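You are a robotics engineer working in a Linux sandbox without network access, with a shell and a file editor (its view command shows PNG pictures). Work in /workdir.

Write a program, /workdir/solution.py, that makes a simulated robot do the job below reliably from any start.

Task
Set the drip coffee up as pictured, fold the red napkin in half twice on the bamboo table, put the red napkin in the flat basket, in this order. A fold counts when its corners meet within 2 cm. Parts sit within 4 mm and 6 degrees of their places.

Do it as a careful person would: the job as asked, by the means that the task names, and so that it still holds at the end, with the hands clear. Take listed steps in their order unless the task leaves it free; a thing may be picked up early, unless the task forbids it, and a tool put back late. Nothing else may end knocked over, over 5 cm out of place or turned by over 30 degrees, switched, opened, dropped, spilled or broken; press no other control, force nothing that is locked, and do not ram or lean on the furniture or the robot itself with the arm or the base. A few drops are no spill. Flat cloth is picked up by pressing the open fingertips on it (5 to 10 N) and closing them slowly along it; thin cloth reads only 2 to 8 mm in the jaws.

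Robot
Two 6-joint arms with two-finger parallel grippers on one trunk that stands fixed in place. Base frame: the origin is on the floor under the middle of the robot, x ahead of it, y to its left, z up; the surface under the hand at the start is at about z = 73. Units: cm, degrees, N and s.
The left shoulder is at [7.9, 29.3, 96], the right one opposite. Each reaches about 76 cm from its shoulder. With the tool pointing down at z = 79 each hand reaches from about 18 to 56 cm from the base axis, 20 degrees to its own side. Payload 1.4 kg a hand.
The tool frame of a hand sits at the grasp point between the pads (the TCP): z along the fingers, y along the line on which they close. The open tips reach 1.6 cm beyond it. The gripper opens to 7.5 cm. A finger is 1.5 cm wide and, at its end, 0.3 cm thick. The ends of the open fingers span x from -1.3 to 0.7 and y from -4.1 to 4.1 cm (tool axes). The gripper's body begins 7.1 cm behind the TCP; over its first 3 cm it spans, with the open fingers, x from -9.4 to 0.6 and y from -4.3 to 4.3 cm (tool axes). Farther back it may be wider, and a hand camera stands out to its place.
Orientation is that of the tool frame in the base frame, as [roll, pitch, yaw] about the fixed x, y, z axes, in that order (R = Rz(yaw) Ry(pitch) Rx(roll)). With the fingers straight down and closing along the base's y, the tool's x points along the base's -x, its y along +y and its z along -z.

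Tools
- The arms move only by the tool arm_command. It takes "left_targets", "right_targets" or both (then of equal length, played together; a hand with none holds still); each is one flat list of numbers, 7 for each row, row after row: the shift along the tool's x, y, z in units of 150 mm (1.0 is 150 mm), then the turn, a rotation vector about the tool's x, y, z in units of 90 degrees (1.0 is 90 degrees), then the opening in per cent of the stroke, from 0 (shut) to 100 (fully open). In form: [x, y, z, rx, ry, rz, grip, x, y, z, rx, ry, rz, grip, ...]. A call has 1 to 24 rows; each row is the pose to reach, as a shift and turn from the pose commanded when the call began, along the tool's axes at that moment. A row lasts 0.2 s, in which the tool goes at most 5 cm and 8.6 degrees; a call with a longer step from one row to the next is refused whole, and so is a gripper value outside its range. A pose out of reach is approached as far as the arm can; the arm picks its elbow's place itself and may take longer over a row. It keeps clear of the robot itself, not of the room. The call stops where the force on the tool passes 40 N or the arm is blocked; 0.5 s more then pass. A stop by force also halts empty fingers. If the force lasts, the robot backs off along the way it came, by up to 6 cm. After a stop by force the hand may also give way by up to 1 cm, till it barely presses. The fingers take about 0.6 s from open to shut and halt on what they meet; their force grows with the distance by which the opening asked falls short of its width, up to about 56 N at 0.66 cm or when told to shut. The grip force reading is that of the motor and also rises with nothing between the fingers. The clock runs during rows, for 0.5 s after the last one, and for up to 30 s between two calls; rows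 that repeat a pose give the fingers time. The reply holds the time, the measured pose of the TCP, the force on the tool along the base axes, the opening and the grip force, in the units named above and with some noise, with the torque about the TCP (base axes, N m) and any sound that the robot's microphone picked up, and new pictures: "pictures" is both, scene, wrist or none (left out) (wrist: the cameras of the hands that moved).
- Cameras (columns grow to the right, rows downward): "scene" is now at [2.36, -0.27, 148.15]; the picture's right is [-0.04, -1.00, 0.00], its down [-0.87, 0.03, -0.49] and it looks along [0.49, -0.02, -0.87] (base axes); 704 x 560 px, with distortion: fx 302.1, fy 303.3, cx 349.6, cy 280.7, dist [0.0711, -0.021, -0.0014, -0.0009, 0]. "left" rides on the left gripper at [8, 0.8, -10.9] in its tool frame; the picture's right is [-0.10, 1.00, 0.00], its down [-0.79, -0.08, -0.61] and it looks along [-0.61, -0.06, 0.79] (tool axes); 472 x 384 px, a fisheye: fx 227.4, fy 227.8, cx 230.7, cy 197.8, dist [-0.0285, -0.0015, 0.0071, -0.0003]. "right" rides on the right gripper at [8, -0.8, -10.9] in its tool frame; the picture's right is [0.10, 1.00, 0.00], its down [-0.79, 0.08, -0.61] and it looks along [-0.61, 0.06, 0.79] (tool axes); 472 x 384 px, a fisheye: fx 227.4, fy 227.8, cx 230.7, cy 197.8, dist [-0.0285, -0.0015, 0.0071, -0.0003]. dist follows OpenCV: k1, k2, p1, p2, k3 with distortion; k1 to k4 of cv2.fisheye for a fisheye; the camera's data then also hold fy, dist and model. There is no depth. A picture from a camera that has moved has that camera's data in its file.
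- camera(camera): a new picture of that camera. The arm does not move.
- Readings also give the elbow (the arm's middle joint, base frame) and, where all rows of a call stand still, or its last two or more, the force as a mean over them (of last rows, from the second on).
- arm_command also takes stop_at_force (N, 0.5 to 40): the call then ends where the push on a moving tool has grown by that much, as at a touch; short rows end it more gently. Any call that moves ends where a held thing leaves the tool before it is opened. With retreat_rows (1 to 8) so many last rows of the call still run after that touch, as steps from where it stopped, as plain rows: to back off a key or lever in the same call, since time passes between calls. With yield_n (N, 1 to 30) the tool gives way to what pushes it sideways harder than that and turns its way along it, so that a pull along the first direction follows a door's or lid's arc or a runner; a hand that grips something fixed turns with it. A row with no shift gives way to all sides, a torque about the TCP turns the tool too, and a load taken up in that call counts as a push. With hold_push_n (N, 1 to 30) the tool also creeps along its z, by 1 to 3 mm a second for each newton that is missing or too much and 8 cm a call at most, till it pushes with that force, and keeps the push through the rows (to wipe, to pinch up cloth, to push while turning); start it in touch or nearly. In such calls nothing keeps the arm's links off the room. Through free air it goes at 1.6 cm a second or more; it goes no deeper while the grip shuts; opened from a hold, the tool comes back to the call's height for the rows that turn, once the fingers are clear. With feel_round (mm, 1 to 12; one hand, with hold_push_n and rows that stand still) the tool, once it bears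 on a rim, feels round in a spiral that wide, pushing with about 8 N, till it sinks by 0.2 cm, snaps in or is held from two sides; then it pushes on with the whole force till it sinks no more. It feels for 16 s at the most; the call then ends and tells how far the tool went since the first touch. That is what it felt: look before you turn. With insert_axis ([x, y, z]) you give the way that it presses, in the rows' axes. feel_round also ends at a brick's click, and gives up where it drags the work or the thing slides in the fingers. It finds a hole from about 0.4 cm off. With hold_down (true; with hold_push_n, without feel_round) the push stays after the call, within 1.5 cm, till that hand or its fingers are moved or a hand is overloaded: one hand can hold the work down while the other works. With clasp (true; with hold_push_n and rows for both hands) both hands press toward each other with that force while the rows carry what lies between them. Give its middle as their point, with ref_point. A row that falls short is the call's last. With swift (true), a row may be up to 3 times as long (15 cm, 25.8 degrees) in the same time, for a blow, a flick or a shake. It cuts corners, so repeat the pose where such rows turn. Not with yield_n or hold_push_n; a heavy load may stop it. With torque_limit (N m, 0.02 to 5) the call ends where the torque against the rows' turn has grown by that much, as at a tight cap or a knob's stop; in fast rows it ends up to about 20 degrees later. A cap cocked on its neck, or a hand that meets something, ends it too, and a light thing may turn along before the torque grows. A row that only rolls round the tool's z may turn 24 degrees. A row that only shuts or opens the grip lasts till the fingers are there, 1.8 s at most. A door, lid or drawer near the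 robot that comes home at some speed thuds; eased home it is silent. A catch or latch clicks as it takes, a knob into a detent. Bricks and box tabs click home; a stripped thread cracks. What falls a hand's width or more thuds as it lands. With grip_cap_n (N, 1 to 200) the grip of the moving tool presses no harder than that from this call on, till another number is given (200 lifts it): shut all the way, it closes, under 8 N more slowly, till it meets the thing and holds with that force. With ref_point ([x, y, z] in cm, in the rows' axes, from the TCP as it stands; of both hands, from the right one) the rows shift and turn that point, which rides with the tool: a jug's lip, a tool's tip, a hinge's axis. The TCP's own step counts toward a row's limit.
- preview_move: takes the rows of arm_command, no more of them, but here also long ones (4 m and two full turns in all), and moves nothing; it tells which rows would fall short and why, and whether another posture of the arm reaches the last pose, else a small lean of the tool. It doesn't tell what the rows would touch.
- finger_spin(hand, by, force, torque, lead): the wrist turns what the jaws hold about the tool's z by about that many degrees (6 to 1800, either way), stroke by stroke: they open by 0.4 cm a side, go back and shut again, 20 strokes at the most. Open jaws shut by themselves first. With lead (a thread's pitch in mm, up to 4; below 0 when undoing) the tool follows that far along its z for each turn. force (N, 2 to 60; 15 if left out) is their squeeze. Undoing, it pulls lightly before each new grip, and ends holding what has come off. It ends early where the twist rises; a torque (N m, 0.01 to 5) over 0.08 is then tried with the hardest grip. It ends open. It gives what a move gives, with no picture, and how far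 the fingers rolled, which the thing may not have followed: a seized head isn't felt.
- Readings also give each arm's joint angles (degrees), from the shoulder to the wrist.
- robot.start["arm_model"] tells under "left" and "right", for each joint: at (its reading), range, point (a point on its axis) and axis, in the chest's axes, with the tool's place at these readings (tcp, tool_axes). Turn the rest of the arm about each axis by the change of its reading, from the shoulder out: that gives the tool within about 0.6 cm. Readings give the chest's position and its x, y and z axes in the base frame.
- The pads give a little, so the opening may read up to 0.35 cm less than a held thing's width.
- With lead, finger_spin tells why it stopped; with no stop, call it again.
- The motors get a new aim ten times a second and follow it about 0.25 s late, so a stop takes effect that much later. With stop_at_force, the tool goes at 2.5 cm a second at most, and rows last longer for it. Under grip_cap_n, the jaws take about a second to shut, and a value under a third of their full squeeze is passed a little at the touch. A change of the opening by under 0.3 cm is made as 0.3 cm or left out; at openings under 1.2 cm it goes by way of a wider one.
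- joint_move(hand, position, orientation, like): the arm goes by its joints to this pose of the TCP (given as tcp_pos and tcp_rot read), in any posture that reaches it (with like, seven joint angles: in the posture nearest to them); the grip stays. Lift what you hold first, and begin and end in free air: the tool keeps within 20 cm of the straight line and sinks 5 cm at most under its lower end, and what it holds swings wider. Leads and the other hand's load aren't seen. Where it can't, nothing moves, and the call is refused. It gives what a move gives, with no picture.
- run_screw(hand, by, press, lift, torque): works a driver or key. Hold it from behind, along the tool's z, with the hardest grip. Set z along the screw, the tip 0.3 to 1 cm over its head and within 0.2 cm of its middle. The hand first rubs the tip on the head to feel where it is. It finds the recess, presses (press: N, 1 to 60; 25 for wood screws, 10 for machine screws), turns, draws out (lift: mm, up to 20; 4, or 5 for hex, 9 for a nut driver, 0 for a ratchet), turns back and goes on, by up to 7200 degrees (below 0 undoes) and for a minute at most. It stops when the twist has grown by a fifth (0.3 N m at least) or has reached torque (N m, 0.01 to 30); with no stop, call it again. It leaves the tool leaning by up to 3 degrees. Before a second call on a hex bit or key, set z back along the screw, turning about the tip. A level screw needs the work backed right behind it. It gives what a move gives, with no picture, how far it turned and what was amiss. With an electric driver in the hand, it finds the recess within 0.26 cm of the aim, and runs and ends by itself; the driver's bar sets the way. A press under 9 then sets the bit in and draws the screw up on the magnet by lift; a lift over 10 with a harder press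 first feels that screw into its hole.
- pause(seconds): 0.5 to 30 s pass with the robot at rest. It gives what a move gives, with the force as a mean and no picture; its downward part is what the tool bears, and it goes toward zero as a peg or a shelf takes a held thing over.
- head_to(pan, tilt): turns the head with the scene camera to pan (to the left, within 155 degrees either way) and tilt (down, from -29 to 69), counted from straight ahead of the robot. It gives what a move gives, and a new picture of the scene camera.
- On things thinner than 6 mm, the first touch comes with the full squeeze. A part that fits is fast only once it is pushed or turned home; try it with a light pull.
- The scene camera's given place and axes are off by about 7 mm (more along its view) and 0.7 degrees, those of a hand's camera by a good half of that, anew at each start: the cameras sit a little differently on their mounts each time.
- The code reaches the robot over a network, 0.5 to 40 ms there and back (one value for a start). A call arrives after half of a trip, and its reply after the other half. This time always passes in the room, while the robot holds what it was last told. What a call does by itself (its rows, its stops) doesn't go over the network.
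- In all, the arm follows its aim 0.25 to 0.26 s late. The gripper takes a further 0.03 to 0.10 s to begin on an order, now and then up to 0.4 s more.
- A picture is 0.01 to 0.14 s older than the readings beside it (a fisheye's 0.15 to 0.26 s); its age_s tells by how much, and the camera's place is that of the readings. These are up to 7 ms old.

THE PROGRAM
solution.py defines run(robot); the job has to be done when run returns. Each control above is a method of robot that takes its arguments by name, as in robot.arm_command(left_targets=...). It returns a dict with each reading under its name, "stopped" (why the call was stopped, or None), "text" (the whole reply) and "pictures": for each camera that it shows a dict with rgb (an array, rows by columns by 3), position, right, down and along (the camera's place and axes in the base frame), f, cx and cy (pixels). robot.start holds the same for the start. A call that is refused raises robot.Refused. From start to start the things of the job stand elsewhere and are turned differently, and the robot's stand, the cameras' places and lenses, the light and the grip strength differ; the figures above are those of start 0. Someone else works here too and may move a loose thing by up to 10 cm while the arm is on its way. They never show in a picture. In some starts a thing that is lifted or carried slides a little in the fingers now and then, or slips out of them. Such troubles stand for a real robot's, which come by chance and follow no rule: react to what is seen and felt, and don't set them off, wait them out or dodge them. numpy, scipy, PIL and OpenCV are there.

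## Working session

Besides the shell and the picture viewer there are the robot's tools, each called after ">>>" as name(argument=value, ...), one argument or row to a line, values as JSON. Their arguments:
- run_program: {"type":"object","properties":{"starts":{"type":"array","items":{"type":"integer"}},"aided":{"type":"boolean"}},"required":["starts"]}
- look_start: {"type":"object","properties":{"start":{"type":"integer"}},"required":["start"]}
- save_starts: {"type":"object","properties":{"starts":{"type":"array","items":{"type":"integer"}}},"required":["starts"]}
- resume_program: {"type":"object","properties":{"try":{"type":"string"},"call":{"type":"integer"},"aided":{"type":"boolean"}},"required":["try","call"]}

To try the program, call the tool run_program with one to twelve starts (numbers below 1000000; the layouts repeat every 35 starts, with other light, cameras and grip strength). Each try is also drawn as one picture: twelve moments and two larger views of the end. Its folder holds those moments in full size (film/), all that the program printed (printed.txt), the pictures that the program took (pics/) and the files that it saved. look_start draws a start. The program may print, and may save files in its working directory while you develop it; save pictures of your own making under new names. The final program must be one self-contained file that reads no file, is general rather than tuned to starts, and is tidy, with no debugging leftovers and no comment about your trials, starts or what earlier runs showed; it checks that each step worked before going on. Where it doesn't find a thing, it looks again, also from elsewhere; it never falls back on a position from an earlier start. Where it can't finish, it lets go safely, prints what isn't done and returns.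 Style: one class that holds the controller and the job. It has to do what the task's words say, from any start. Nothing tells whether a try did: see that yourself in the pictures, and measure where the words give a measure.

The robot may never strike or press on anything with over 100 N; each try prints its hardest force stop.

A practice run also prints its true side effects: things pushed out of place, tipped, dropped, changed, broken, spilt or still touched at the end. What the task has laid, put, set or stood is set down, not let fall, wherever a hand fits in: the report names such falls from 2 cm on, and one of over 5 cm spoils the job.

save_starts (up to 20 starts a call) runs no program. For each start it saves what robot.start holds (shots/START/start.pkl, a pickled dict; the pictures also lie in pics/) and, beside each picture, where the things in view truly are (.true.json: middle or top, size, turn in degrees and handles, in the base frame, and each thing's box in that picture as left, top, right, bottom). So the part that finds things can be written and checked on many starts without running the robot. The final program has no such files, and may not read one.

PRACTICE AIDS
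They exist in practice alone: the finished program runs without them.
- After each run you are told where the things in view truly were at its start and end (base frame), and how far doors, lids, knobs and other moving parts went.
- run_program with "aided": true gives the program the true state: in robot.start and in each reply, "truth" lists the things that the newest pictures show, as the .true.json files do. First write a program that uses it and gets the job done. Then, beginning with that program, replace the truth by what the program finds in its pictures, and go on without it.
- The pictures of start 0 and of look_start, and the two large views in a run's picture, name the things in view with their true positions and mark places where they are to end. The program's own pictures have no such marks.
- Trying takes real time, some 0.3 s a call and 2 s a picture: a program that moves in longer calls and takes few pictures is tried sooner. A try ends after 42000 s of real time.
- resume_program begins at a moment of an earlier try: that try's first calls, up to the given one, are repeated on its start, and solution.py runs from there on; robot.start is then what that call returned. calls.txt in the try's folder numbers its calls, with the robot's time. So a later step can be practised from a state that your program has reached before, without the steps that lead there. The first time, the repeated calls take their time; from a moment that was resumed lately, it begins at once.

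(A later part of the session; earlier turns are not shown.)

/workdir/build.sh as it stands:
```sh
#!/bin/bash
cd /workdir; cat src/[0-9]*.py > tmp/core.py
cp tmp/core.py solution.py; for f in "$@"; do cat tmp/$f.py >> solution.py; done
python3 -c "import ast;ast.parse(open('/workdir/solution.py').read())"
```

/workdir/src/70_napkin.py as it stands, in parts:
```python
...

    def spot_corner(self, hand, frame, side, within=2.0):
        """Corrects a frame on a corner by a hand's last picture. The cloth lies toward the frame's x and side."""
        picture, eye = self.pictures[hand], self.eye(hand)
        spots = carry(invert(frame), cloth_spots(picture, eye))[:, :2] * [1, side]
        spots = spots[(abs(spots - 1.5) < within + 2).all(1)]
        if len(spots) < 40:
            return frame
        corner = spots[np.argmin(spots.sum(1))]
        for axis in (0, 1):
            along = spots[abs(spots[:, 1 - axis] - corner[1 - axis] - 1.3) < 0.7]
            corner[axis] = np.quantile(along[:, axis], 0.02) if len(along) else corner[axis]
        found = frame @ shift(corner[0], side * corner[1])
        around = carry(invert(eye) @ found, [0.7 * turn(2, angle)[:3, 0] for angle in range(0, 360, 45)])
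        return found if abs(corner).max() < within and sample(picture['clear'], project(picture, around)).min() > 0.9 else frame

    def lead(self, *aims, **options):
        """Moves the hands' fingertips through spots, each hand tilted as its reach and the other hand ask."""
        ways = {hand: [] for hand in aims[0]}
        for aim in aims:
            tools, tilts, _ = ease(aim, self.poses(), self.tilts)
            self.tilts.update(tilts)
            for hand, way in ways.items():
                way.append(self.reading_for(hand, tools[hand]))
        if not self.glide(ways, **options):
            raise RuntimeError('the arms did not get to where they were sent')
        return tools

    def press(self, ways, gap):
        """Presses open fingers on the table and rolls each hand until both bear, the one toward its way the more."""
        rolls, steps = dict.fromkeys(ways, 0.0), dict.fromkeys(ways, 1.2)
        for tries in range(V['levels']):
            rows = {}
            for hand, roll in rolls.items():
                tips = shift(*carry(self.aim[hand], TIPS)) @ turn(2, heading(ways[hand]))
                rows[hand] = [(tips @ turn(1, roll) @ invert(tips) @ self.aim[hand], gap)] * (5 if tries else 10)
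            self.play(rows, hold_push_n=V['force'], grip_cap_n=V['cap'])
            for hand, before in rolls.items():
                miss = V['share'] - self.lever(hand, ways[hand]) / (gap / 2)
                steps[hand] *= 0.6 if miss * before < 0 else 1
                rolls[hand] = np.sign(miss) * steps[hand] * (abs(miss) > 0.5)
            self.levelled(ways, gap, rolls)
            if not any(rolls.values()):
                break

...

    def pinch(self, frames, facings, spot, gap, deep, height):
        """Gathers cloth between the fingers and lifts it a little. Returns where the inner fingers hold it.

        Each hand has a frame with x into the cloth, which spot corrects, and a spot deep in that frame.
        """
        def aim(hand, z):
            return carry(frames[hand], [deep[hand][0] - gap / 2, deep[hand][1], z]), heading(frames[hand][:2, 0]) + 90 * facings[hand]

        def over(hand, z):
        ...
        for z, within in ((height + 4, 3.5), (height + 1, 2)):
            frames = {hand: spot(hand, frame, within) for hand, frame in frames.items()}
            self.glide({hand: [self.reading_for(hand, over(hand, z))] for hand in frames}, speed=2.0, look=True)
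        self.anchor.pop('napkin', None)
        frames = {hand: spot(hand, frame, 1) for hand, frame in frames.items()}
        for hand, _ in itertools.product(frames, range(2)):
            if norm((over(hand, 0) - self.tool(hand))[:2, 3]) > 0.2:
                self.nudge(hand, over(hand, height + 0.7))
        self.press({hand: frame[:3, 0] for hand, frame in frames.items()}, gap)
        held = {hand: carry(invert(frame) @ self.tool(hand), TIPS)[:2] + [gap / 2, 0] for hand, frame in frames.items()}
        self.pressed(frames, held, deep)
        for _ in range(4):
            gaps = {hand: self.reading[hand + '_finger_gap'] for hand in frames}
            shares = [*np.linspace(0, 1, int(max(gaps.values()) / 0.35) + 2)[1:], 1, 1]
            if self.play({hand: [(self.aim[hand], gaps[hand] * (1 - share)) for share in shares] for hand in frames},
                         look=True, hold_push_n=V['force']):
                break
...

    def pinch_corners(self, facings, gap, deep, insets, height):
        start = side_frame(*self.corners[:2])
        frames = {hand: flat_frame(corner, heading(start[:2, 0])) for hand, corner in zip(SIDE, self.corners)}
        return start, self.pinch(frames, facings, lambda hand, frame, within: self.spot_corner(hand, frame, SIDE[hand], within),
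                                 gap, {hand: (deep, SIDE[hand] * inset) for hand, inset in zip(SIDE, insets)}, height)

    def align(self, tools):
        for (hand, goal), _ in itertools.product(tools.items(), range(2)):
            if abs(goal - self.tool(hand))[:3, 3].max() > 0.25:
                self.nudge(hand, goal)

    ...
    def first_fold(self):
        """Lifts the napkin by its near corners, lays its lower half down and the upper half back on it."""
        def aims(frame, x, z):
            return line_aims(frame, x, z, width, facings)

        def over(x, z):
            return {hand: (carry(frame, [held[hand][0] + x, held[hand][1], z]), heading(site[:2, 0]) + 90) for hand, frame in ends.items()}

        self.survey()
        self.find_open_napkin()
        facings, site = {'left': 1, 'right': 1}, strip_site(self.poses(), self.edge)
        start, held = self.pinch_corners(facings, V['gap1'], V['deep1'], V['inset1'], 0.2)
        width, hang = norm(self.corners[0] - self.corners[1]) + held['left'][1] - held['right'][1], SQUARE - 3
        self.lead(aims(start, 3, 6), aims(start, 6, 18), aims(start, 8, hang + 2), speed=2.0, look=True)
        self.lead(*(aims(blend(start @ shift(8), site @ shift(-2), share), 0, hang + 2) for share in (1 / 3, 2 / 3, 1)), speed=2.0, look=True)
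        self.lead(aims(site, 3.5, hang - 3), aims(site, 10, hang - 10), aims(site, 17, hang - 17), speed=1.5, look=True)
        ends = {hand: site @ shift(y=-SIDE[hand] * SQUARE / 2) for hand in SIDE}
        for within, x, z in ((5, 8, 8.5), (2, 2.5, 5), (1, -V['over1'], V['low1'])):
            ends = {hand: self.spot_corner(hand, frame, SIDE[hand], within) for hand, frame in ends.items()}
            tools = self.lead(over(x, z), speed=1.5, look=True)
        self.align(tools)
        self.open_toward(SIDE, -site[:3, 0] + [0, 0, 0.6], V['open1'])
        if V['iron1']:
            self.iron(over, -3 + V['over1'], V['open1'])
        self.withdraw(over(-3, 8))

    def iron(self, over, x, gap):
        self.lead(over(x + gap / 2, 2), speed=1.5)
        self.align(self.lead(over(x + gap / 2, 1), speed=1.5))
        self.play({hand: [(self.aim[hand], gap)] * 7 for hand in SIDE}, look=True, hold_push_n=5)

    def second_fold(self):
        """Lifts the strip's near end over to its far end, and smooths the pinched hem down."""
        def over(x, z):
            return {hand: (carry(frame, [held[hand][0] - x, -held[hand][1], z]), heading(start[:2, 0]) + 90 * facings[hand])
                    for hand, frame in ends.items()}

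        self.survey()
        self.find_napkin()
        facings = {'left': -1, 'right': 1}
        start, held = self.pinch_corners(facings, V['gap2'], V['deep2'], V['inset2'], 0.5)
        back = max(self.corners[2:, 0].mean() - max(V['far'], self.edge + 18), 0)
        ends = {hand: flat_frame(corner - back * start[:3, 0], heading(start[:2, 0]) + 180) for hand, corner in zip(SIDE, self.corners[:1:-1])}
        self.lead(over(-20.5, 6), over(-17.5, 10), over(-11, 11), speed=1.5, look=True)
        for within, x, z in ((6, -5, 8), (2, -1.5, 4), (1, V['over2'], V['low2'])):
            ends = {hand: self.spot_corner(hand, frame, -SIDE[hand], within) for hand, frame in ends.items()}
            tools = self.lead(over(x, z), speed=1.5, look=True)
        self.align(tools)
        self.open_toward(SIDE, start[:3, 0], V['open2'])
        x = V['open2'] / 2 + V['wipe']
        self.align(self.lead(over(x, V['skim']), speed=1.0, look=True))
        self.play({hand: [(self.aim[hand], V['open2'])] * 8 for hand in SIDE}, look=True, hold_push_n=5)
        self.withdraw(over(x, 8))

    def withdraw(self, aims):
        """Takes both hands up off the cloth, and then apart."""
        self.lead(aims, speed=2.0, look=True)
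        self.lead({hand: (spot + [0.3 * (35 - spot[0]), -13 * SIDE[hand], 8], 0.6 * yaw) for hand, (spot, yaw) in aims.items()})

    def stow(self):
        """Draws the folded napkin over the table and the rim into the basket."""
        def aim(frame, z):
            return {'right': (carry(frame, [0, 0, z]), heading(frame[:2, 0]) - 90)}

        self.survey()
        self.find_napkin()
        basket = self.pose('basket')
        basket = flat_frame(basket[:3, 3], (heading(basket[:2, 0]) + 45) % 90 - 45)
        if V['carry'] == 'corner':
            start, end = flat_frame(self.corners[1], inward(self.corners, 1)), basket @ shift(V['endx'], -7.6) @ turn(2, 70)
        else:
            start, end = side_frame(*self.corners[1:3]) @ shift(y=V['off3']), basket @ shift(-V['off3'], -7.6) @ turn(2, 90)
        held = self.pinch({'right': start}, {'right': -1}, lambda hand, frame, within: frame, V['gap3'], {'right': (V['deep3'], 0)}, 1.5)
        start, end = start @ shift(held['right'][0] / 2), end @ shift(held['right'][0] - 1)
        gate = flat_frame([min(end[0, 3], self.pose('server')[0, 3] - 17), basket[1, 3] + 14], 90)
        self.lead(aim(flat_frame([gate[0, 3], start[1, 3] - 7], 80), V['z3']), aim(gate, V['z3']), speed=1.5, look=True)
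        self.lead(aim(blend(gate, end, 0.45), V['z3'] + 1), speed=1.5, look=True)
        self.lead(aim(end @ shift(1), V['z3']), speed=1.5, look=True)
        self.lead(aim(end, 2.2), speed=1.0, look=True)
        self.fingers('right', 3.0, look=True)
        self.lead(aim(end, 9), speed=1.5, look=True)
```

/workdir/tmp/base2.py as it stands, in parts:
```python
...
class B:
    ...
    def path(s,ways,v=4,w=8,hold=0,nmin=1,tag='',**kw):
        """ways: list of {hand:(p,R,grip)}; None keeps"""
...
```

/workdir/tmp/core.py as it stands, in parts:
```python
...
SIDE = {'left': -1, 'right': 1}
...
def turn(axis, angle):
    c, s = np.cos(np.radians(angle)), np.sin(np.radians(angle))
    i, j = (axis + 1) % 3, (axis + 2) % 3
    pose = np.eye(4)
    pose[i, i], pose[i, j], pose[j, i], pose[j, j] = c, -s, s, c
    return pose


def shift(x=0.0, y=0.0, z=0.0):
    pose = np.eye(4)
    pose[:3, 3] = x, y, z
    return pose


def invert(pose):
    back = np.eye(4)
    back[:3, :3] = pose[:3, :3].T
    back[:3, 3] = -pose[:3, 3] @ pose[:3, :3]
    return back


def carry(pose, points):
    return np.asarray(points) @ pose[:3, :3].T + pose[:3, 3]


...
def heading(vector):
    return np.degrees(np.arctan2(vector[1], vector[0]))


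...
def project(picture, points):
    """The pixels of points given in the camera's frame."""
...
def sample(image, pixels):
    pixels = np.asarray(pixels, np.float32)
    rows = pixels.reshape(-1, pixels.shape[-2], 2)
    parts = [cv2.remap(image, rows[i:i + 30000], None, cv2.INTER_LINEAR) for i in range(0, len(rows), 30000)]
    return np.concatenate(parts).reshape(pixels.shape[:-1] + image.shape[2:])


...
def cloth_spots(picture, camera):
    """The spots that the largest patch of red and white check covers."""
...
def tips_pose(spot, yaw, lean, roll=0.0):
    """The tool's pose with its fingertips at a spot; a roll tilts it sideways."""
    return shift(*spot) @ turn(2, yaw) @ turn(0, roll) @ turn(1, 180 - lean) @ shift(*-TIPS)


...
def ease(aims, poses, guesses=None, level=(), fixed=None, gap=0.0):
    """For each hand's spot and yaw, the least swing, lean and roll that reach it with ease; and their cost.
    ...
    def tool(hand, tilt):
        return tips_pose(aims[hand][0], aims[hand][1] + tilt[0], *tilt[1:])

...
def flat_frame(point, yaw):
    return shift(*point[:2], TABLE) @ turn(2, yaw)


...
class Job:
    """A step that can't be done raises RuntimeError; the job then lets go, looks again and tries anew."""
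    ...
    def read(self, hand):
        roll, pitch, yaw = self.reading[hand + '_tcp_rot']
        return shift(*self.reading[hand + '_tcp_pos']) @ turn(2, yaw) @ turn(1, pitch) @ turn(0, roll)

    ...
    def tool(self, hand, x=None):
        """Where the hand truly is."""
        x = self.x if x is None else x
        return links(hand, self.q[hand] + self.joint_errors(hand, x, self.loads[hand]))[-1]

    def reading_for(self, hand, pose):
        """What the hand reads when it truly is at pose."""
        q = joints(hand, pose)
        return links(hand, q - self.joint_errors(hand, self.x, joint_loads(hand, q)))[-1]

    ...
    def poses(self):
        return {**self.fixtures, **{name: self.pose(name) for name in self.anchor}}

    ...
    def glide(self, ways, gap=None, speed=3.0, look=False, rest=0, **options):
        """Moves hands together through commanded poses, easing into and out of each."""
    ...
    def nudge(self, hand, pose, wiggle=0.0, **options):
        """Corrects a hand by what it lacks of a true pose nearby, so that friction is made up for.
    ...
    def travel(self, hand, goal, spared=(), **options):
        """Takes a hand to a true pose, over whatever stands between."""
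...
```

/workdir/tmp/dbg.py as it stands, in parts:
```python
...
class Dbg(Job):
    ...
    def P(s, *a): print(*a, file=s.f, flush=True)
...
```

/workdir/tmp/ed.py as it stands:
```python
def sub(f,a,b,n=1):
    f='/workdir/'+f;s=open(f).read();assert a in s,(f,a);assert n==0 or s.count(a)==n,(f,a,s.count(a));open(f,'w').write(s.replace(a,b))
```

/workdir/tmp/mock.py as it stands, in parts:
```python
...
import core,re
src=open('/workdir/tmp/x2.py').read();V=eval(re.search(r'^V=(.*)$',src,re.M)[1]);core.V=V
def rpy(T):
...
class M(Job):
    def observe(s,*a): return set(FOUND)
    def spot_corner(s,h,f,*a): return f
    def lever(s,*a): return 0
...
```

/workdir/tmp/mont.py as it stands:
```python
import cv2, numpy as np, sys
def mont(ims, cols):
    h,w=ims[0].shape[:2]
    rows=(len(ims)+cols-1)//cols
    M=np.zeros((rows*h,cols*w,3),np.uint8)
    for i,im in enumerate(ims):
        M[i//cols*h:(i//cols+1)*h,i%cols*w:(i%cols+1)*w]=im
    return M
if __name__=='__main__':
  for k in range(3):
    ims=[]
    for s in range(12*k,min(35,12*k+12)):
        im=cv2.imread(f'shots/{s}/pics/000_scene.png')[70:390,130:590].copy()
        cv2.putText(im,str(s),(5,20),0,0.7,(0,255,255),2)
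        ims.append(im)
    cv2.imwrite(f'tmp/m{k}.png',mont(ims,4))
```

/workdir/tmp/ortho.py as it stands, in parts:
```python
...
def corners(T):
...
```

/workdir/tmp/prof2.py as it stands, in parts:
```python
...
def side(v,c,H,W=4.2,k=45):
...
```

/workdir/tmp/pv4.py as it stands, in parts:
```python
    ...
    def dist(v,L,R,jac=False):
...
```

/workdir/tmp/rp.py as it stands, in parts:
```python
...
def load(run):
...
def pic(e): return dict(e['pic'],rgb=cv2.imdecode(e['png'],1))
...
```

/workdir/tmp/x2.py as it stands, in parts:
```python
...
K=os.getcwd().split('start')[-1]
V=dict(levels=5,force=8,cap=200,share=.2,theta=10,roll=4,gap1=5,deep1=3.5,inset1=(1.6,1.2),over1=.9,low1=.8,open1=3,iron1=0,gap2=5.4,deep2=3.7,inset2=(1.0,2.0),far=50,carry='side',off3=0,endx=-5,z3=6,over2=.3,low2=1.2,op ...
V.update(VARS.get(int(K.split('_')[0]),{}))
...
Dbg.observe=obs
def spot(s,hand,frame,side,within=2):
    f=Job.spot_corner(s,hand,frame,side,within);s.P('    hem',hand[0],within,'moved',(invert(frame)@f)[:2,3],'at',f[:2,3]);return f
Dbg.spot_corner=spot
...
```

View /workdir/tmp/a.png

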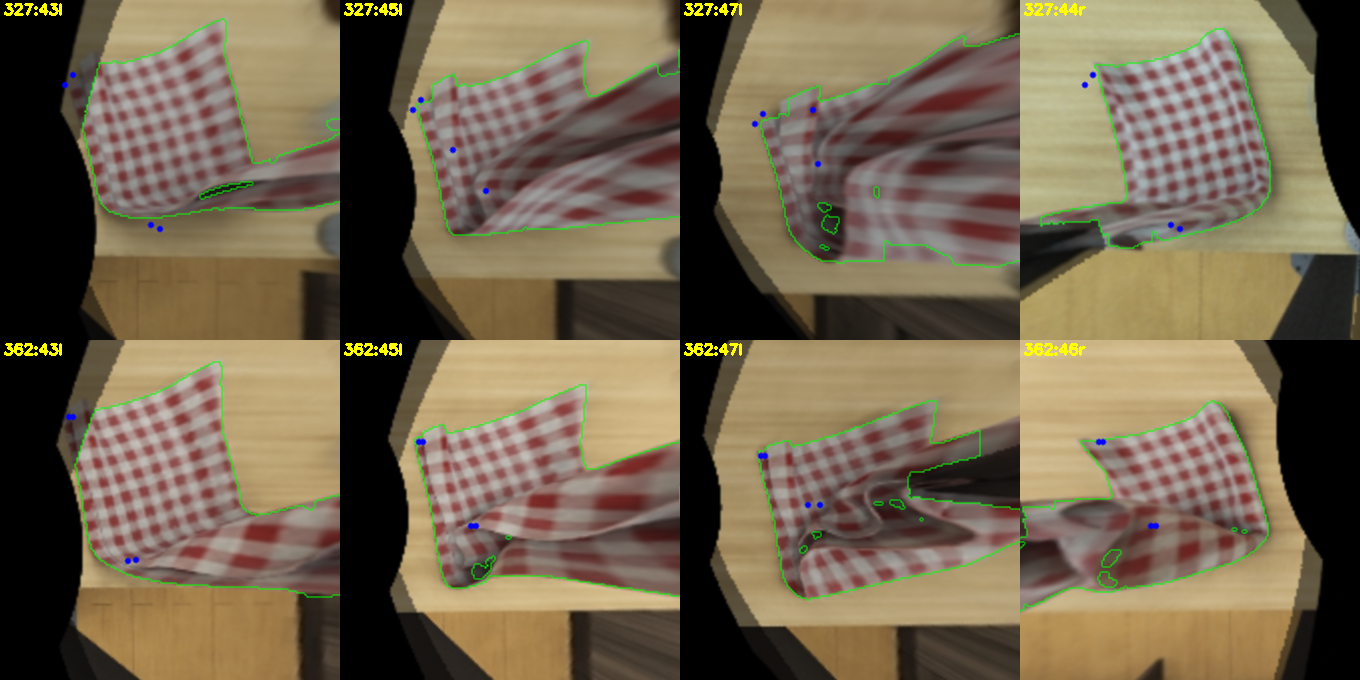

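```bash
cd /workdir; python3 - <<'E'
import sys;sys.path.insert(0,'tmp')
from ed import sub
f='src/70_napkin.py'
s=open(f).read()
i=s.index('    def spot_corner(');j=s.index('    def lead(')
s=s[:i]+'''    def spot_corner(self, hand, frame, side, within):
        """The shift that puts a frame on a corner in a hand's last picture, or None. The cloth lies toward x and side."""
        picture, eye = self.pictures[hand], self.eye(hand)
        spots = carry(invert(frame), cloth_spots(picture, eye))[:, :2] * [1, side]
        spots = spots[(abs(spots - 1.5) < within + 2).all(1)]
        if len(spots) < 40:
            return None
        corner = spots[np.argmin(spots.sum(1))]
        for axis in (0, 1):
            along = spots[abs(spots[:, 1 - axis] - corner[1 - axis] - 1.3) < 0.7]
            corner[axis] = np.quantile(along[:, axis], 0.02) if len(along) else corner[axis]
        found = frame @ shift(corner[0], side * corner[1])
        around = carry(invert(eye) @ found, [0.7 * turn(2, angle)[:3, 0] for angle in range(0, 360, 45)])
        if abs(corner).max() < within and sample(picture['clear'], project(picture, around)).min() > 0.9:
            return (found - frame)[:3, 3]
        return None

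    def track(self, frames, doubts, side):
        """Corrects the hands' frames on two corners; a corner not yet seen moves with the other."""
        steps = {hand: self.spot_corner(hand, frames[hand], side * SIDE[hand], doubt) for hand, doubt in doubts.items()}
        for (hand, step), other in zip(steps.items(), reversed(steps.values())):
            if step is not None:
                frames[hand], doubts[hand] = shift(*step) @ frames[hand], max(doubts[hand] / 2, 1.5)
            elif other is not None and doubts[hand] > 3:
                frames[hand] = shift(*other) @ frames[hand]

'''+s[j:]
i=s.index('    def pinch(');j=s.index('        self.press({')
s=s[:i]+'''    def pinch(self, frames, doubts, facings, gap, deep, height):
        """Gathers cloth between the fingers and lifts it a little. Returns where the inner fingers hold it.

        Each hand has a frame with x into the cloth, and a spot deep in that frame.
        """
        def aim(hand):
            return carry(frames[hand], [deep[hand][0] - gap / 2, deep[hand][1], 0]), heading(frames[hand][:2, 0]) + 90 * facings[hand]

        def over(hand, z):
            (spot, yaw), (swing, lean, _) = aim(hand), self.tilts[hand]
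            back = z * np.tan(np.radians(lean)) + 0.012 * lean
            return tips_pose(spot + carry(turn(2, yaw + swing), [-back, 0, z]), yaw + swing, lean, -V['roll'] * (height + 0.3) * facings[hand])

        self.tilts = ease({hand: aim(hand) for hand in frames}, self.poses(), None, frames, gap=gap)[1]
        for hand in frames:
            self.travel(hand, over(hand, 9), gap=gap, look=True)
        for z in (height + 4, height + 1):
            self.track(frames, doubts, 1)
            self.glide({hand: [self.reading_for(hand, over(hand, z))] for hand in frames}, speed=2.0, look=True)
        self.anchor.pop('napkin', None)
        self.track(frames, doubts, 1)
        for hand, _ in itertools.product(frames, range(2)):
            if norm((over(hand, height + 0.7) - self.tool(hand))[:2, 3]) > 0.2:
                self.nudge(hand, over(hand, height + 0.7))
'''+s[j:]
i=s.index('    def pinch_corners(');j=s.index('    def align(')
s=s[:i]+'''    def pinch_corners(self, facings, gap, deep, insets, height):
        start = flat_frame(self.corners[:2].mean(0), heading(self.corners[2:].sum(0) - self.corners[:2].sum(0)))
        frames = {hand: flat_frame(corner, heading(start[:2, 0])) for hand, corner in zip(SIDE, self.corners)}
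        return start, self.pinch(frames, dict.fromkeys(SIDE, 4), facings, gap,
                                 {hand: (deep, SIDE[hand] * inset) for hand, inset in zip(SIDE, insets)}, height)

'''+s[j:]
i=s.index('    def iron(');j=s.index('    def second_fold(')
s=s[:i]+s[j:]
open(f,'w').write(s)
sub(f,", grip_cap_n=V['cap']","")
sub(f,"""        if V['iron1']:
            self.iron(over, -3 + V['over1'], V['open1'])
""","")
sub(f,"""        for within, x, z in ((5, 8, 8.5), (2, 2.5, 5), (1, -V['over1'], V['low1'])):
            ends = {hand: self.spot_corner(hand, frame, SIDE[hand], within) for hand, frame in ends.items()}
""","""        doubts = dict.fromkeys(SIDE, 6)
        for x, z in ((8, 8.5), (2, 5), (0, V['low1'])):
            self.track(ends, doubts, 1)
""")
sub(f,"[held[hand][0] + x, held[hand][1], z])","[*held[hand] + V['bias1'][hand == 'right'] + [x, 0], z])")
sub(f,"""        for within, x, z in ((6, -5, 8), (2, -1.5, 4), (1, V['over2'], V['low2'])):
            ends = {hand: self.spot_corner(hand, frame, -SIDE[hand], within) for hand, frame in ends.items()}
""","""        doubts = dict.fromkeys(SIDE, 7)
        for x, z in ((-6, 8), (-2.5, 4), (V['over2'], V['low2'])):
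            self.track(ends, doubts, -1)
""")
sub(f,"[held[hand][0] - x, -held[hand][1], z]","[held[hand][0] - x, -held[hand][1] + SIDE[hand] * V['out2'][hand == 'right'], z]")
sub(f,"{'right': start}, {'right': -1}, lambda hand, frame, within: frame,","{'right': start}, {}, {'right': -1},")
sub(f,"self.withdraw(over(-3, 8))","self.withdraw(over(-1.5, 8))")
sub('tmp/x2.py',"over1=.9,low1=.8,open1=3,iron1=0,","bias1=((-2,0),(-2.3,-.6)),out2=(.2,.5),low1=.8,open1=3,")
sub('tmp/x2.py',"cap=200,","")
sub('tmp/x2.py',"over2=.3","over2=-.8")
sub('tmp/x2.py',"stop=3","stop=2")
sub('tmp/x2.py',"""def spot(s,hand,frame,side,within=2):
    f=Job.spot_corner(s,hand,frame,side,within);s.P('    hem',hand[0],within,'moved',(invert(frame)@f)[:2,3],'at',f[:2,3]);return f""","""def spot(s,hand,frame,side,within):
    f=Job.spot_corner(s,hand,frame,side,within);s.P('    hem',hand[0],within,'from',frame[:2,3],'by',f);return f""")
sub('tmp/mock.py',"def spot_corner(s,h,f,*a): return f","def spot_corner(s,h,f,*a): return np.zeros(3)")
E
cat > tmp/sm.py <<'E'
# sm.py RUN : one line per start: corner errors after fold 1, fold 2 (open, end), carry. relative to bottom corner 3, in the strip's frame
from rp import *
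for d in sorted(glob.glob('/workdir/runs/'+sys.argv[1]+'*')):
    L=load(d.split('/')[-1]);o=open(d+'/out.txt').read();k=d.split('start')[-1]
    out=[];seen=set();f=lambda v:'%.1f,%.1f,%.1f'%tuple(v)
    for e in L:
        t=e['state']['truth'].get('red napkin');w=e['where']
        if not t or t['lies_open']>.9: continue
        C=np.array(t['own_corners']);tag=None
        if 'survey' in w and 'recover' not in w: tag=w.split('>')[0][:3]
        elif w.startswith('second') and 'open' in w and len(sys.argv)>2: tag='opn'
        if not tag or tag in seen: continue
        seen.add(tag);dist=norm(C[:,None]-C,axis=2)
        if t['lies_open']>.4: out.append('%s#%d 0:%s 1:%s'%(tag,e['i'],f(C[0]-C[3]),f(C[1]-C[2])))
        else: out.append('%s#%d 0:%s 1:%s 2:%s MAX %.1f xy %.1f'%(tag,e['i'],*(f(c-C[3]) for c in C[:3]),dist.max(),norm(C[:,None,:2]-C[:,:2],axis=2).max()))
    print(k,' | '.join(out),o.split('\n')[-4][14:70] if 'Traceback' in o else '')
E
cat > tmp/vars.py <<'E'
VARS={391:dict(),397:dict(wipe=3.6,skim=.8),408:dict(inset2=(1.4,3.5)),418:dict(inset2=(.7,1.3),out2=(.2,1.2)),429:dict(deep2=3.3,gap2=5.4),432:dict(deep1=3.2,gap1=5.2,open2=2.5,wipe=3),443:dict(inset1=(1.1,.8),low2=2,skim=1.4)}
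E
./build.sh dbg vars x2; cd tmp; python3 sm.py 028; python3 mock.py 6 9 12 | cut -c1-230
```

```text
327 sec#30 0:-0.2,-0.7,0.2 1:0.9,-1.0,0.1 | sto#59 0:0.8,-0.3,0.1 1:2.0,-5.6,1.2 2:-0.4,-4.3,1.5 MAX 6.1 xy 5.9 | sur#72 0:2.3,-2.8,0.0 1:1.5,-7.4,1.0 2:0.5,-6.3,1.5 MAX 7.6 xy 7.6 not found: tumbler
338 sec#30 0:0.1,-1.3,0.4 1:0.8,-1.7,0.4 | sto#59 0:-0.2,0.3,0.0 1:1.6,-4.1,1.1 2:0.8,-1.2,1.4 MAX 4.9 xy 4.8 | sur#72 0:-1.2,-0.1,0.1 1:2.0,-1.6,1.1 2:1.1,0.2,0.9 MAX 3.7 xy 3.5 
348 sec#32 0:0.1,-1.3,0.6 1:0.7,-1.8,0.3 | sto#61 0:-0.3,0.3,0.0 1:1.2,-1.1,1.2 2:1.1,0.4,1.4 MAX 2.4 xy 2.1 | sur#73 0:2.1,-0.7,0.0 1:4.6,-14.6,4.3 2:3.5,-14.3,4.6 MAX 15.9 xy 15.3 not found: lid, tea
356  the fingers did not catch the napkin
362 sec#30 0:-0.2,-0.9,0.3 1:0.9,-1.3,0.2 | sto#59 0:0.1,-0.3,0.5 1:1.6,-4.7,0.1 2:1.4,-3.8,1.3 MAX 5.0 xy 5.0 | sur#72 0:0.9,0.4,0.0 1:2.1,-1.5,0.5 2:-0.3,-0.5,2.1 MAX 3.1 xy 2.6 not found: tumbler
373 sec#32 0:-0.1,-1.4,1.1 1:0.7,-1.6,0.1 | sto#61 0:-0.5,0.0,0.0 1:4.8,-2.0,1.0 2:-2.0,-0.6,2.1 MAX 7.0 xy 6.9 | sur#74 0:-1.2,-0.6,0.1 1:2.3,0.1,1.3 2:-2.3,-0.1,1.9 MAX 4.6 xy 4.6 not found: tumbler
383 sec#32 0:-0.2,-1.0,0.5 1:0.9,-2.1,0.5 the arms did not get to where they were sent
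6 t89 n41  | fir  at [41.  6.] | sec rclr -0.2 open_toward at [41.  6.]  [([0., 4., 0.]), ([0., 4., 0.])] [([ 0., 28.,  0.]), ([ 0., 25.,  0.])]
9 t88 n40  | fir  at [51.  5.] | sec  at [51.  5.]  [([0., 4., 0.]), ([0., 4., 0.])] [([ 0., 28.,  0.]), ([ 0., 25.,  0.])]
12 t89 n40  | fir  at [46. 11.] | sec  at [46. 11.]  [([0., 4., 0.]), ([0., 4., 0.])] [([ 0., 28.,  0.]), ([ 0., 25.,  0.])]
```

>>> run_program(
  starts=[391,397,408,418,429,432,443],
  aided=true,
)

```text
start 391: the program ran to its end; ended at 182 s after 81 calls; force stops 0; side effects: none; picture: runs/029_start391/film.png
truly, at the start (base frame, cm): coffee server middle [56.1, -22.8, 73.9], turned -94.0 degrees; small tumbler middle [38.5, -13.8, 76.9], turned -152.0 degrees; phin cup middle [31.0, -23.6, 76.0], turned -172.0 degrees; phin press middle [29.7, -13.2, 75.0], turned -174.0 degrees; phin lid middle [42.5, -23.5, 74.5], turned -86.0 degrees; milk pot middle [33.9, -31.6, 75.3], turned -95.0 degrees; small tea cup middle [42.5, -32.3, 75.1], turned -91.0 degrees; red napkin middle [45.2, 7.6, 73.0], its own corners [[29.3, 23.1, 73.1], [29.8, -7.2, 73.1], [60.2, -7.3, 73.1], [59.6, 23.0, 73.1]], 100% lying open; bamboo table top [60.0, 21.5, 73.0], turned -90.0 degrees; guest basket top [42.6, -47.4, 73.4], turned -85.0 degrees; flat basket middle [42.6, -47.4, 74.2], turned -85.0 degrees
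truly, at the end (base frame, cm): coffee server middle [56.1, -22.8, 73.9], turned -94.0 degrees; small tumbler middle [38.5, -13.8, 76.9], turned -152.0 degrees; phin cup middle [31.0, -23.6, 76.0], turned -172.0 degrees; phin press middle [29.7, -13.2, 75.0], turned -174.0 degrees; phin lid middle [42.5, -23.5, 74.5], turned -86.0 degrees; milk pot middle [33.9, -31.6, 75.3], turned -95.0 degrees; small tea cup middle [42.5, -32.3, 75.1], turned -91.0 degrees; red napkin middle [42.5, 6.8, 73.6], its own corners [[47.2, 16.4, 73.1], [47.2, 16.5, 73.6], [46.5, 14.4, 74.2], [48.8, 13.5, 73.1]], 27% lying open; bamboo table top [60.0, 21.5, 73.0], turned -90.0 degrees; guest basket top [42.6, -47.4, 73.4], turned -85.0 degrees; flat basket middle [42.6, -47.4, 74.2], turned -85.0 degrees; teal t-shirt middle [51.6, 50.5, 73.2], its own corners (two of the hem, then the upper outer ends) [[29.7, 32.3, 73.2], [27.3, 65.5, 73.2], [61.3, 76.5, 73.3], [64.8, 26.2, 73.3]], the middle of its top edge [71.8, 52.0, 73.2], 100% lying open

start 397: the program ran to its end; ended at 174 s after 73 calls; force stops 0; side effects: none; picture: runs/029_start397/film.png
truly, at the start (base frame, cm): coffee server middle [61.4, -17.6, 73.9], turned -85.0 degrees; small tumbler middle [43.5, -9.9, 76.9], turned 165.0 degrees; phin cup middle [38.9, -18.8, 76.0], turned 0.0 degrees; phin press middle [32.5, -11.2, 75.0], turned -7.0 degrees; phin lid middle [47.8, -19.0, 74.5], turned -90.0 degrees; milk pot middle [34.2, -27.9, 75.3], turned 20.0 degrees; small tea cup middle [43.3, -27.2, 75.1], turned -78.0 degrees; red napkin middle [48.7, 11.4, 73.0], its own corners [[33.3, 27.4, 73.1], [32.8, -2.9, 73.1], [63.2, -3.9, 73.1], [63.6, 26.3, 73.1]], 100% lying open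; bamboo table top [65.0, 26.5, 73.0], turned -90.0 degrees; guest basket top [46.0, -42.3, 73.4], turned -90.0 degrees; flat basket middle [46.0, -42.3, 74.2], turned -90.0 degrees
truly, at the end (base frame, cm): coffee server middle [61.4, -17.6, 73.9], turned -85.0 degrees; small tumbler middle [43.5, -9.9, 76.9], turned 165.0 degrees; phin cup middle [38.9, -18.8, 76.0], turned 0.0 degrees; phin press middle [32.5, -11.2, 75.0], turned -7.0 degrees; phin lid middle [47.8, -19.0, 74.5], turned -90.0 degrees; milk pot middle [34.2, -27.9, 75.3], turned 20.0 degrees; small tea cup middle [43.3, -27.2, 75.1], turned -78.0 degrees; red napkin middle [44.5, 8.1, 73.9], its own corners [[48.4, 16.1, 73.1], [49.0, 17.0, 73.5], [49.2, 14.1, 74.7], [49.0, 15.2, 73.1]], 25% lying open; bamboo table top [65.0, 26.5, 73.0], turned -90.0 degrees; guest basket top [46.0, -42.3, 73.4], turned -90.0 degrees; flat basket middle [46.0, -42.3, 74.2], turned -90.0 degrees

start 408: the program ran to its end; ended at 108 s after 41 calls; force stops 0; side effects: none; picture: runs/029_start408/film.png
truly, at the start (base frame, cm): coffee server middle [64.5, -23.6, 73.9], turned 3.0 degrees; small tumbler middle [50.1, -15.2, 76.9], turned -70.0 degrees; phin cup middle [39.2, -22.4, 76.0], turned -93.0 degrees; phin press middle [35.1, -14.2, 75.0], turned -88.0 degrees; phin lid middle [50.3, -24.1, 74.5], turned -83.0 degrees; milk pot middle [34.9, -33.9, 75.3], turned 174.0 degrees; small tea cup middle [44.4, -31.7, 75.1], turned -102.0 degrees; red napkin middle [48.0, 6.5, 73.0], its own corners [[32.0, 21.8, 73.1], [32.7, -8.4, 73.1], [63.1, -8.2, 73.1], [62.3, 22.0, 73.1]], 100% lying open; bamboo table top [65.0, 21.5, 73.0], turned -90.0 degrees; guest basket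 top [51.0, -47.1, 73.4], turned -87.0 degrees; flat basket middle [51.0, -47.1, 74.2], turned -87.0 degrees
truly, at the end (base frame, cm): coffee server middle [64.5, -23.6, 73.9], turned 3.0 degrees; small tumbler middle [50.1, -15.2, 76.9], turned -70.0 degrees; phin cup middle [39.2, -22.4, 76.0], turned -93.0 degrees; phin press middle [35.1, -14.2, 75.0], turned -88.0 degrees; phin lid middle [50.3, -24.1, 74.5], turned -83.0 degrees; milk pot middle [34.9, -33.9, 75.3], turned 174.0 degrees; small tea cup middle [44.4, -31.7, 75.1], turned -102.0 degrees; red napkin middle [46.9, 4.3, 73.4], its own corners [[59.7, 13.4, 73.2], [31.1, 7.2, 73.1], [31.3, 6.1, 73.1], [60.5, 13.6, 73.1]], 47% lying open; bamboo table top [65.0, 21.5, 73.0], turned -90.0 degrees

start 418: the program ran to its end; ended at 172 s after 77 calls; force stops 0; side effects: none; picture: runs/029_start418/film.png
truly, at the start (base frame, cm): coffee server middle [60.7, -21.8, 73.9], turned -89.0 degrees; small tumbler middle [39.8, -8.9, 76.9], turned -177.0 degrees; phin cup middle [33.0, -22.6, 76.0], turned -89.0 degrees; phin press middle [30.8, -9.4, 75.0], turned -63.0 degrees; phin lid middle [47.6, -17.5, 74.5], turned -94.0 degrees; milk pot middle [26.6, -32.8, 75.3], turned 9.0 degrees; small tea cup middle [42.1, -28.4, 75.1], turned -89.0 degrees; red napkin middle [48.6, 12.1, 73.0], its own corners [[33.4, 28.2, 73.1], [32.6, -2.0, 73.1], [62.9, -3.4, 73.1], [63.7, 26.8, 73.1]], 100% lying open; bamboo table top [60.0, 26.5, 73.0], turned -90.0 degrees; guest basket top [41.3, -43.1, 73.4], turned -85.0 degrees; flat basket middle [41.3, -43.1, 74.2], turned -85.0 degrees
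truly, at the end (base frame, cm): coffee server middle [60.7, -21.8, 73.9], turned -89.0 degrees; small tumbler middle [39.8, -8.9, 76.9], turned -177.0 degrees; phin cup middle [33.0, -22.6, 76.0], turned -89.0 degrees; phin press middle [30.8, -9.4, 75.0], turned -63.0 degrees; phin lid middle [47.6, -17.5, 74.5], turned -94.0 degrees; milk pot middle [26.6, -32.8, 75.3], turned 9.0 degrees; small tea cup middle [42.1, -28.4, 75.1], turned -89.0 degrees; red napkin middle [43.3, 11.4, 73.6], its own corners [[48.2, 21.5, 73.1], [48.6, 19.0, 73.8], [45.7, 18.9, 75.1], [49.9, 17.8, 73.1]], 28% lying open; bamboo table top [60.0, 26.5, 73.0], turned -90.0 degrees; guest basket top [41.3, -43.1, 73.4], turned -85.0 degrees; flat basket middle [41.3, -43.1, 74.2], turned -85.0 degrees; teal t-shirt middle [51.6, 55.5, 73.2], its own corners (two of the hem, then the upper outer ends) [[29.7, 37.3, 73.2], [27.3, 70.5, 73.2], [61.3, 81.5, 73.3], [64.8, 31.2, 73.3]], the middle of its top edge [71.8, 57.0, 73.2], 100% lying open

start 429: the program ran to its end; ended at 94 s after 46 calls; force stops 0; side effects: none; picture: runs/029_start429/film.png
truly, at the start (base frame, cm): coffee server middle [64.5, -24.0, 73.9], turned -90.0 degrees; small tumbler middle [50.0, -13.8, 76.9], turned -97.0 degrees; phin cup middle [43.4, -23.8, 76.0], turned -170.0 degrees; phin press middle [40.1, -12.7, 75.0], turned -91.0 degrees; phin lid middle [52.5, -22.0, 74.5], turned -80.0 degrees; milk pot middle [40.1, -34.0, 75.3], turned -90.0 degrees; small tea cup middle [51.0, -32.2, 75.1], turned -83.0 degrees; red napkin middle [53.2, 6.3, 73.0], its own corners [[39.0, 23.4, 73.1], [36.3, -6.7, 73.1], [66.5, -10.1, 73.1], [69.2, 20.0, 73.1]], 100% lying open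; bamboo table top [70.0, 21.5, 73.0], turned -90.0 degrees; guest basket top [54.0, -48.4, 73.4], turned -94.0 degrees; flat basket middle [54.0, -48.4, 74.2], turned -94.0 degrees
truly, at the end (base frame, cm): coffee server middle [64.5, -24.0, 73.9], turned -90.0 degrees; small tumbler middle [50.0, -13.8, 76.9], turned -97.0 degrees; phin cup middle [43.4, -23.8, 76.0], turned -170.0 degrees; phin press middle [40.1, -12.7, 75.0], turned -91.0 degrees; phin lid middle [52.5, -22.0, 74.5], turned -80.0 degrees; milk pot middle [40.1, -34.0, 75.3], turned -90.0 degrees; small tea cup middle [51.0, -32.2, 75.1], turned -83.0 degrees; red napkin middle [53.2, 6.3, 73.0], its own corners [[39.0, 23.4, 73.1], [36.3, -6.7, 73.1], [66.5, -10.1, 73.1], [69.2, 20.0, 73.1]], 100% lying open; bamboo table top [70.0, 21.5, 73.0], turned -90.0 degrees; guest basket top [54.0, -48.4, 73.4], turned -94.0 degrees; flat basket middle [54.0, -48.4, 74.2], turned -94.0 degrees

start 432: the program ran to its end; ended at 178 s after 80 calls; force stops 0; side effects: none; picture: runs/029_start432/film.png
truly, at the start (base frame, cm): coffee server middle [61.4, -17.6, 73.9], turned -85.0 degrees; small tumbler middle [43.5, -9.9, 76.9], turned 165.0 degrees; phin cup middle [38.9, -18.8, 76.0], turned 0.0 degrees; phin press middle [32.5, -11.2, 75.0], turned -7.0 degrees; phin lid middle [47.8, -19.0, 74.5], turned -90.0 degrees; milk pot middle [34.2, -27.9, 75.3], turned 20.0 degrees; small tea cup middle [43.3, -27.2, 75.1], turned -78.0 degrees; red napkin middle [48.7, 11.4, 73.0], its own corners [[33.3, 27.4, 73.1], [32.8, -2.9, 73.1], [63.2, -3.9, 73.1], [63.6, 26.3, 73.1]], 100% lying open; bamboo table top [65.0, 26.5, 73.0], turned -90.0 degrees; guest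 basket top [46.0, -42.3, 73.4], turned -90.0 degrees; flat basket middle [46.0, -42.3, 74.2], turned -90.0 degrees
truly, at the end (base frame, cm): coffee server middle [61.4, -17.6, 73.9], turned -85.0 degrees; small tumbler middle [43.5, -9.9, 76.9], turned 165.0 degrees; phin cup middle [38.9, -18.8, 76.0], turned 0.0 degrees; phin press middle [32.5, -11.2, 75.0], turned -7.0 degrees; phin lid middle [47.8, -19.0, 74.5], turned -90.0 degrees; milk pot middle [34.2, -27.9, 75.3], turned 20.0 degrees; small tea cup middle [43.3, -27.2, 75.1], turned -78.0 degrees; red napkin middle [42.4, 9.3, 73.6], its own corners [[45.8, 18.5, 73.1], [46.0, 18.2, 73.1], [44.7, 16.4, 73.5], [47.7, 17.1, 73.1]], 26% lying open; bamboo table top [65.0, 26.5, 73.0], turned -90.0 degrees; guest basket top [46.0, -42.3, 73.4], turned -90.0 degrees; flat basket middle [46.0, -42.3, 74.2], turned -90.0 degrees

start 443: the program ran to its end; ended at 52 s after 22 calls; force stops 0; side effects: guest napkin is still touched; picture: runs/029_start443/film.png
truly, at the start (base frame, cm): coffee server middle [64.5, -23.6, 73.9], turned 3.0 degrees; small tumbler middle [50.1, -15.2, 76.9], turned -70.0 degrees; phin cup middle [39.2, -22.4, 76.0], turned -93.0 degrees; phin press middle [35.1, -14.2, 75.0], turned -88.0 degrees; phin lid middle [50.3, -24.1, 74.5], turned -83.0 degrees; milk pot middle [34.9, -33.9, 75.3], turned 174.0 degrees; small tea cup middle [44.4, -31.7, 75.1], turned -102.0 degrees; red napkin middle [48.0, 6.5, 73.0], its own corners [[32.0, 21.8, 73.1], [32.7, -8.4, 73.1], [63.1, -8.2, 73.1], [62.3, 22.0, 73.1]], 100% lying open; bamboo table top [65.0, 21.5, 73.0], turned -90.0 degrees; guest basket top [51.0, -47.1, 73.4], turned -87.0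 degrees; flat basket middle [51.0, -47.1, 74.2], turned -87.0 degrees
truly, at the end (base frame, cm): coffee server middle [64.5, -23.6, 73.9], turned 3.0 degrees; small tumbler middle [50.1, -15.2, 76.9], turned -70.0 degrees; phin cup middle [39.2, -22.4, 76.0], turned -93.0 degrees; phin press middle [35.1, -14.2, 75.0], turned -88.0 degrees; milk pot middle [34.9, -33.9, 75.3], turned 174.0 degrees; red napkin middle [47.3, 6.6, 73.2], its own corners [[34.4, 21.5, 75.0], [34.2, -7.4, 74.6], [62.6, -7.9, 73.1], [61.1, 22.4, 73.1]], 100% lying open; bamboo table top [65.0, 21.5, 73.0], turned -90.0 degrees; teal t-shirt middle [56.6, 50.5, 73.2], its own corners (two of the hem, then the upper outer ends) [[34.7, 32.3, 73.2], [32.3, 65.5, 73.2], [66.3, 76.5, 73.3], [69.8, 26.2, 73.3]], the middle of its top edge [76.8, 52.0, 73.2], 100% lying open; flat basket middle [51.0, -47.1, 74.2], turned -87.0 degrees
```

```bash
cd /workdir/tmp; python3 sm.py 029 o; grep -h '^@ pre' ../runs/029*/out.txt | cut -c11-70 | sed 's/obs [0-9]* miss//' | paste - - - -
```

```text
391 sec#30 0:0.9,-0.7,0.1 1:1.4,1.3,0.2 | opn#51 0:-0.9,2.2,0.2 1:-2.6,0.2,2.6 2:-11.1,-6.5,0.8 MAX 13.4 xy 13.4 | sur#59 0:-1.6,2.9,0.0 1:-1.6,3.0,0.5 2:-2.3,0.9,1.1 MAX 3.4 xy 3.4 
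397 sec#30 0:-0.4,0.4,0.5 1:0.3,0.5,0.1 | opn#51 0:-0.7,1.1,0.0 1:-3.0,0.1,3.6 2:-2.7,-2.2,3.1 MAX 4.9 xy 3.9 | sur#59 0:-0.6,0.9,0.0 1:0.0,1.8,0.4 2:0.2,-1.1,1.6 MAX 3.1 xy 2.9 
408 sec#30 0:-0.8,-0.2,0.1 1:-0.2,1.1,0.0 the arm did not get to where it was sent
418 sec#30 0:-0.1,0.4,0.0 1:0.3,1.1,0.4 | opn#51 0:-1.6,3.5,0.0 1:-1.2,1.1,0.8 2:-4.7,1.0,2.2 MAX 5.3 xy 4.8 | sur#59 0:-1.7,3.7,0.0 1:-1.3,1.2,0.7 2:-4.2,1.1,2.0 MAX 4.8 xy 4.3 
429  not found: server, phin, lid, tea, press, pot, tumbler, 
432 sec#30 0:-0.4,0.0,0.0 1:0.1,0.9,0.2 | opn#51 0:-1.8,1.1,0.0 1:-3.6,-1.6,4.5 2:-4.3,-1.7,2.9 MAX 6.0 xy 4.6 | sur#59 0:-1.9,1.4,0.0 1:-1.7,1.1,0.0 2:-3.0,-0.7,0.4 MAX 3.1 xy 3.1 
443  the fingers did not catch the napkin
l  [ 0.27 -0.24] z -0.38 roll -2.5 [0. 4. 0.]	r  [0.11 0.03] z -0.08 roll 1.2 [0. 4. 0.]	l  [-0.09  0.47] z 0.35 roll 0.8 [-6. 25.  0.]	r  [0.39 0.2 ] z 0.08 roll 1.5 [-6. 37.  0.]
l  [0.3  0.09] z 0.05 roll 1.0 [0. 4. 0.]	r  [0.1  0.38] z -0.15 roll 1.4 [0. 4. 0.]	l  [ 0.47 -0.25] z 0.19 roll 5.5 [ 0. 37.  0.]	r  [-0.16 -0.18] z -0.12 roll 1.6 [ 0. 25.  0.]
l  [ 0.23 -0.21] z 0.74 roll 5.4 [0. 4. 0.]	r  [-0.07  0.1 ] z -0.23 roll 1.4 [0. 4. 0.]	l  [ 0.15 -0.14] z -0.24 roll 1.9 [0. 4. 0.]	r  [-0.08  0.12] z -0.22 roll 1.9 [0. 4. 0.]
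l  [ 0.68 -0.4 ] z 0.23 roll 1.0 [ 0. 34.  0.]	r  [0.53 0.4 ] z -0.25 roll 1.6 [ 0. 25.  0.]	l  [ 0.39 -0.19] z 0.23 roll 0.6 [0. 4. 0.]	r  [ 0.05 -0.11] z -0.15 roll 1.0 [0. 4. 0.]
l  [ 1.17 -1.09] z 0.07 roll 8.1 [ 0. 37.  0.]	r  [0.41 0.48] z -0.03 roll 1.5 [ 0. 28.  0.]	l  [ 0.39 -0.46] z 0.46 roll 2.5 [0. 4. 0.]	r  [-0.23 -0.02] z -0.04 roll 0.6 [-18.  25.   0.]
```

```bash
cd /workdir/tmp; head -12 ../runs/029_start429/out.txt | cut -c1-200; grep '^#' ../runs/029_start408/out.txt | tail -2 | cut -c1-260;  grep '^@' ../runs/029_start443/out.txt; grep '^#' ../runs/029_start443/out.txt | tail -6 | cut -c1-200; ls ../runs/029_start429/pics | head -3; python3 - <<'E'
from rp import *
L=load('029_start429');a=pic(L[0])['rgb'][...,::-1];b=pic(L[1])['rgb'][...,::-1]
cv2.imwrite('a.png',np.hstack([a,b]))
E
```

```text
{'deep2': 3.3, 'gap2': 5.4}
#1 t5 w8 survey>park>travel l 20 [21.98 40.89 99.99] lag [-0.06 -0.06 -0.02] F [-0.5, -0.9, -0.7] gap 7.49 0.0 
#2 t7 w12 survey>park>travel r 9 [ 22.23 -41.05  99.99] lag [ 0.18 -0.1  -0.01] F [1.5, -0.6, 0.0] gap 7.49 0.1 
  obs0 s  
#4 t11 w25 survey>park>travel l 5 [19.33 45.81 99.9 ] lag [-0.15 -0.16 -0.1 ] F [0.3, -1.4, -0.6] gap 7.49 0.1 
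#5 t13 w28 survey>park>travel r 5 [ 19.42 -45.91  99.94] lag [-0.06  0.06 -0.06] F [1.2, 0.0, -0.5] gap 7.49 0.1 
  obs1 s  
  obs2 s  
>> not found: server, phin, lid, tea, press, pot, tumbler, basket
#8 t20 w45 recover>survey>park>travel l 5 [ 22.01  41.14 100.06] lag [0.06 0.03 0.05] F [-0.1, 0.7, -0.8] gap 7.49 0.1 
#9 t21 w48 recover>survey>park>travel r 5 [ 22.02 -41.25  99.98] lag [ 0.06 -0.16 -0.02] F [1.0, -0.6, 0.8] gap 7.49 0.1 
  obs3 s  
#40 t104 w591 second_fold>pinch_corners>pinch>travel l 28 [33.84  9.27 83.02] lag [0.16 0.06 0.08] F [0.3, -0.5, 0.1] gap 5.42 0.1 
#41 t108 w598 second_fold>pinch_corners>pinch>travel r 28 [ 35.    -3.93 100.01] lag [0. 0. 0.] F [0.6, -0.8, 0.1] gap 5.38 0.0 row 17 (row 17: the arm would meet the other arm; short by 0.9 cm and 3.0 degrees)
@ level l 0.85 F7>-1.2 r -0.88 F8>1.2
@ level l -1.27 F9>0.7 r -1.09 F8>1.2
@ level l -0.88 F8>0.7 r 1.17 F10>-0.7
@ level l 0.92 F9>-0.4 r 0.72 F10>-0.7
@ level l 0.03 F10>0.0 r -1.07 F9>0.4
@ pressed l obs 9 miss [ 0.39 -0.46] z 0.46 roll 2.5 [0. 4. 0.]
@ pressed r obs 9 miss [-0.23 -0.02] z -0.04 roll 0.6 [-18.  25.   0.]
#18 t42 w171 first_fold>pinch_corners>pinch l 17 [34.21 20.74 75.26] lag [0. 0. 0.] F [1.0, 0.6, -0.4] gap 1.54 0.1 stopped in row 10 (right hand): the held thing left the tool; the commanded pose is 
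#18 t42 w171 first_fold>pinch_corners>pinch r 17 [34.08 -6.99 74.55] lag [0. 0. 0.] F [1.0, -0.3, 2.1] gap 1.46 0.8 stopped in row 10 (right hand): the held thing left the tool; the commanded pose is 
#19 t50 w241 first_fold>pinch_corners>pinch l 7 [34.94 20.46 75.09] lag [0. 0. 0.] F [-1.5, 0.6, 8.0] gap 0.19 55.6 
#19 t50 w241 first_fold>pinch_corners>pinch r 7 [34.35 -6.33 74.51] lag [0. 0. 0.] F [-3.6, -3.3, 9.9] gap 0.05 55.8 
#20 t51 w257 first_fold>pinch_corners>pinch l 7 [34.06 20.72 77.12] lag [0. 0. 0.] F [-0.9, -0.1, -0.1] gap 0.19 56.7 stopped in row 4 (right hand): the held thing left the tool; the commanded pose is
#20 t51 w257 first_fold>pinch_corners>pinch r 7 [33.95 -6.55 76.13] lag [0. 0. 0.] F [-0.1, -0.2, -0.1] gap 0.0 43.0 stopped in row 4 (right hand): the held thing left the tool; the commanded pose is 
000_left.json
000_left.png
000_right.json
```

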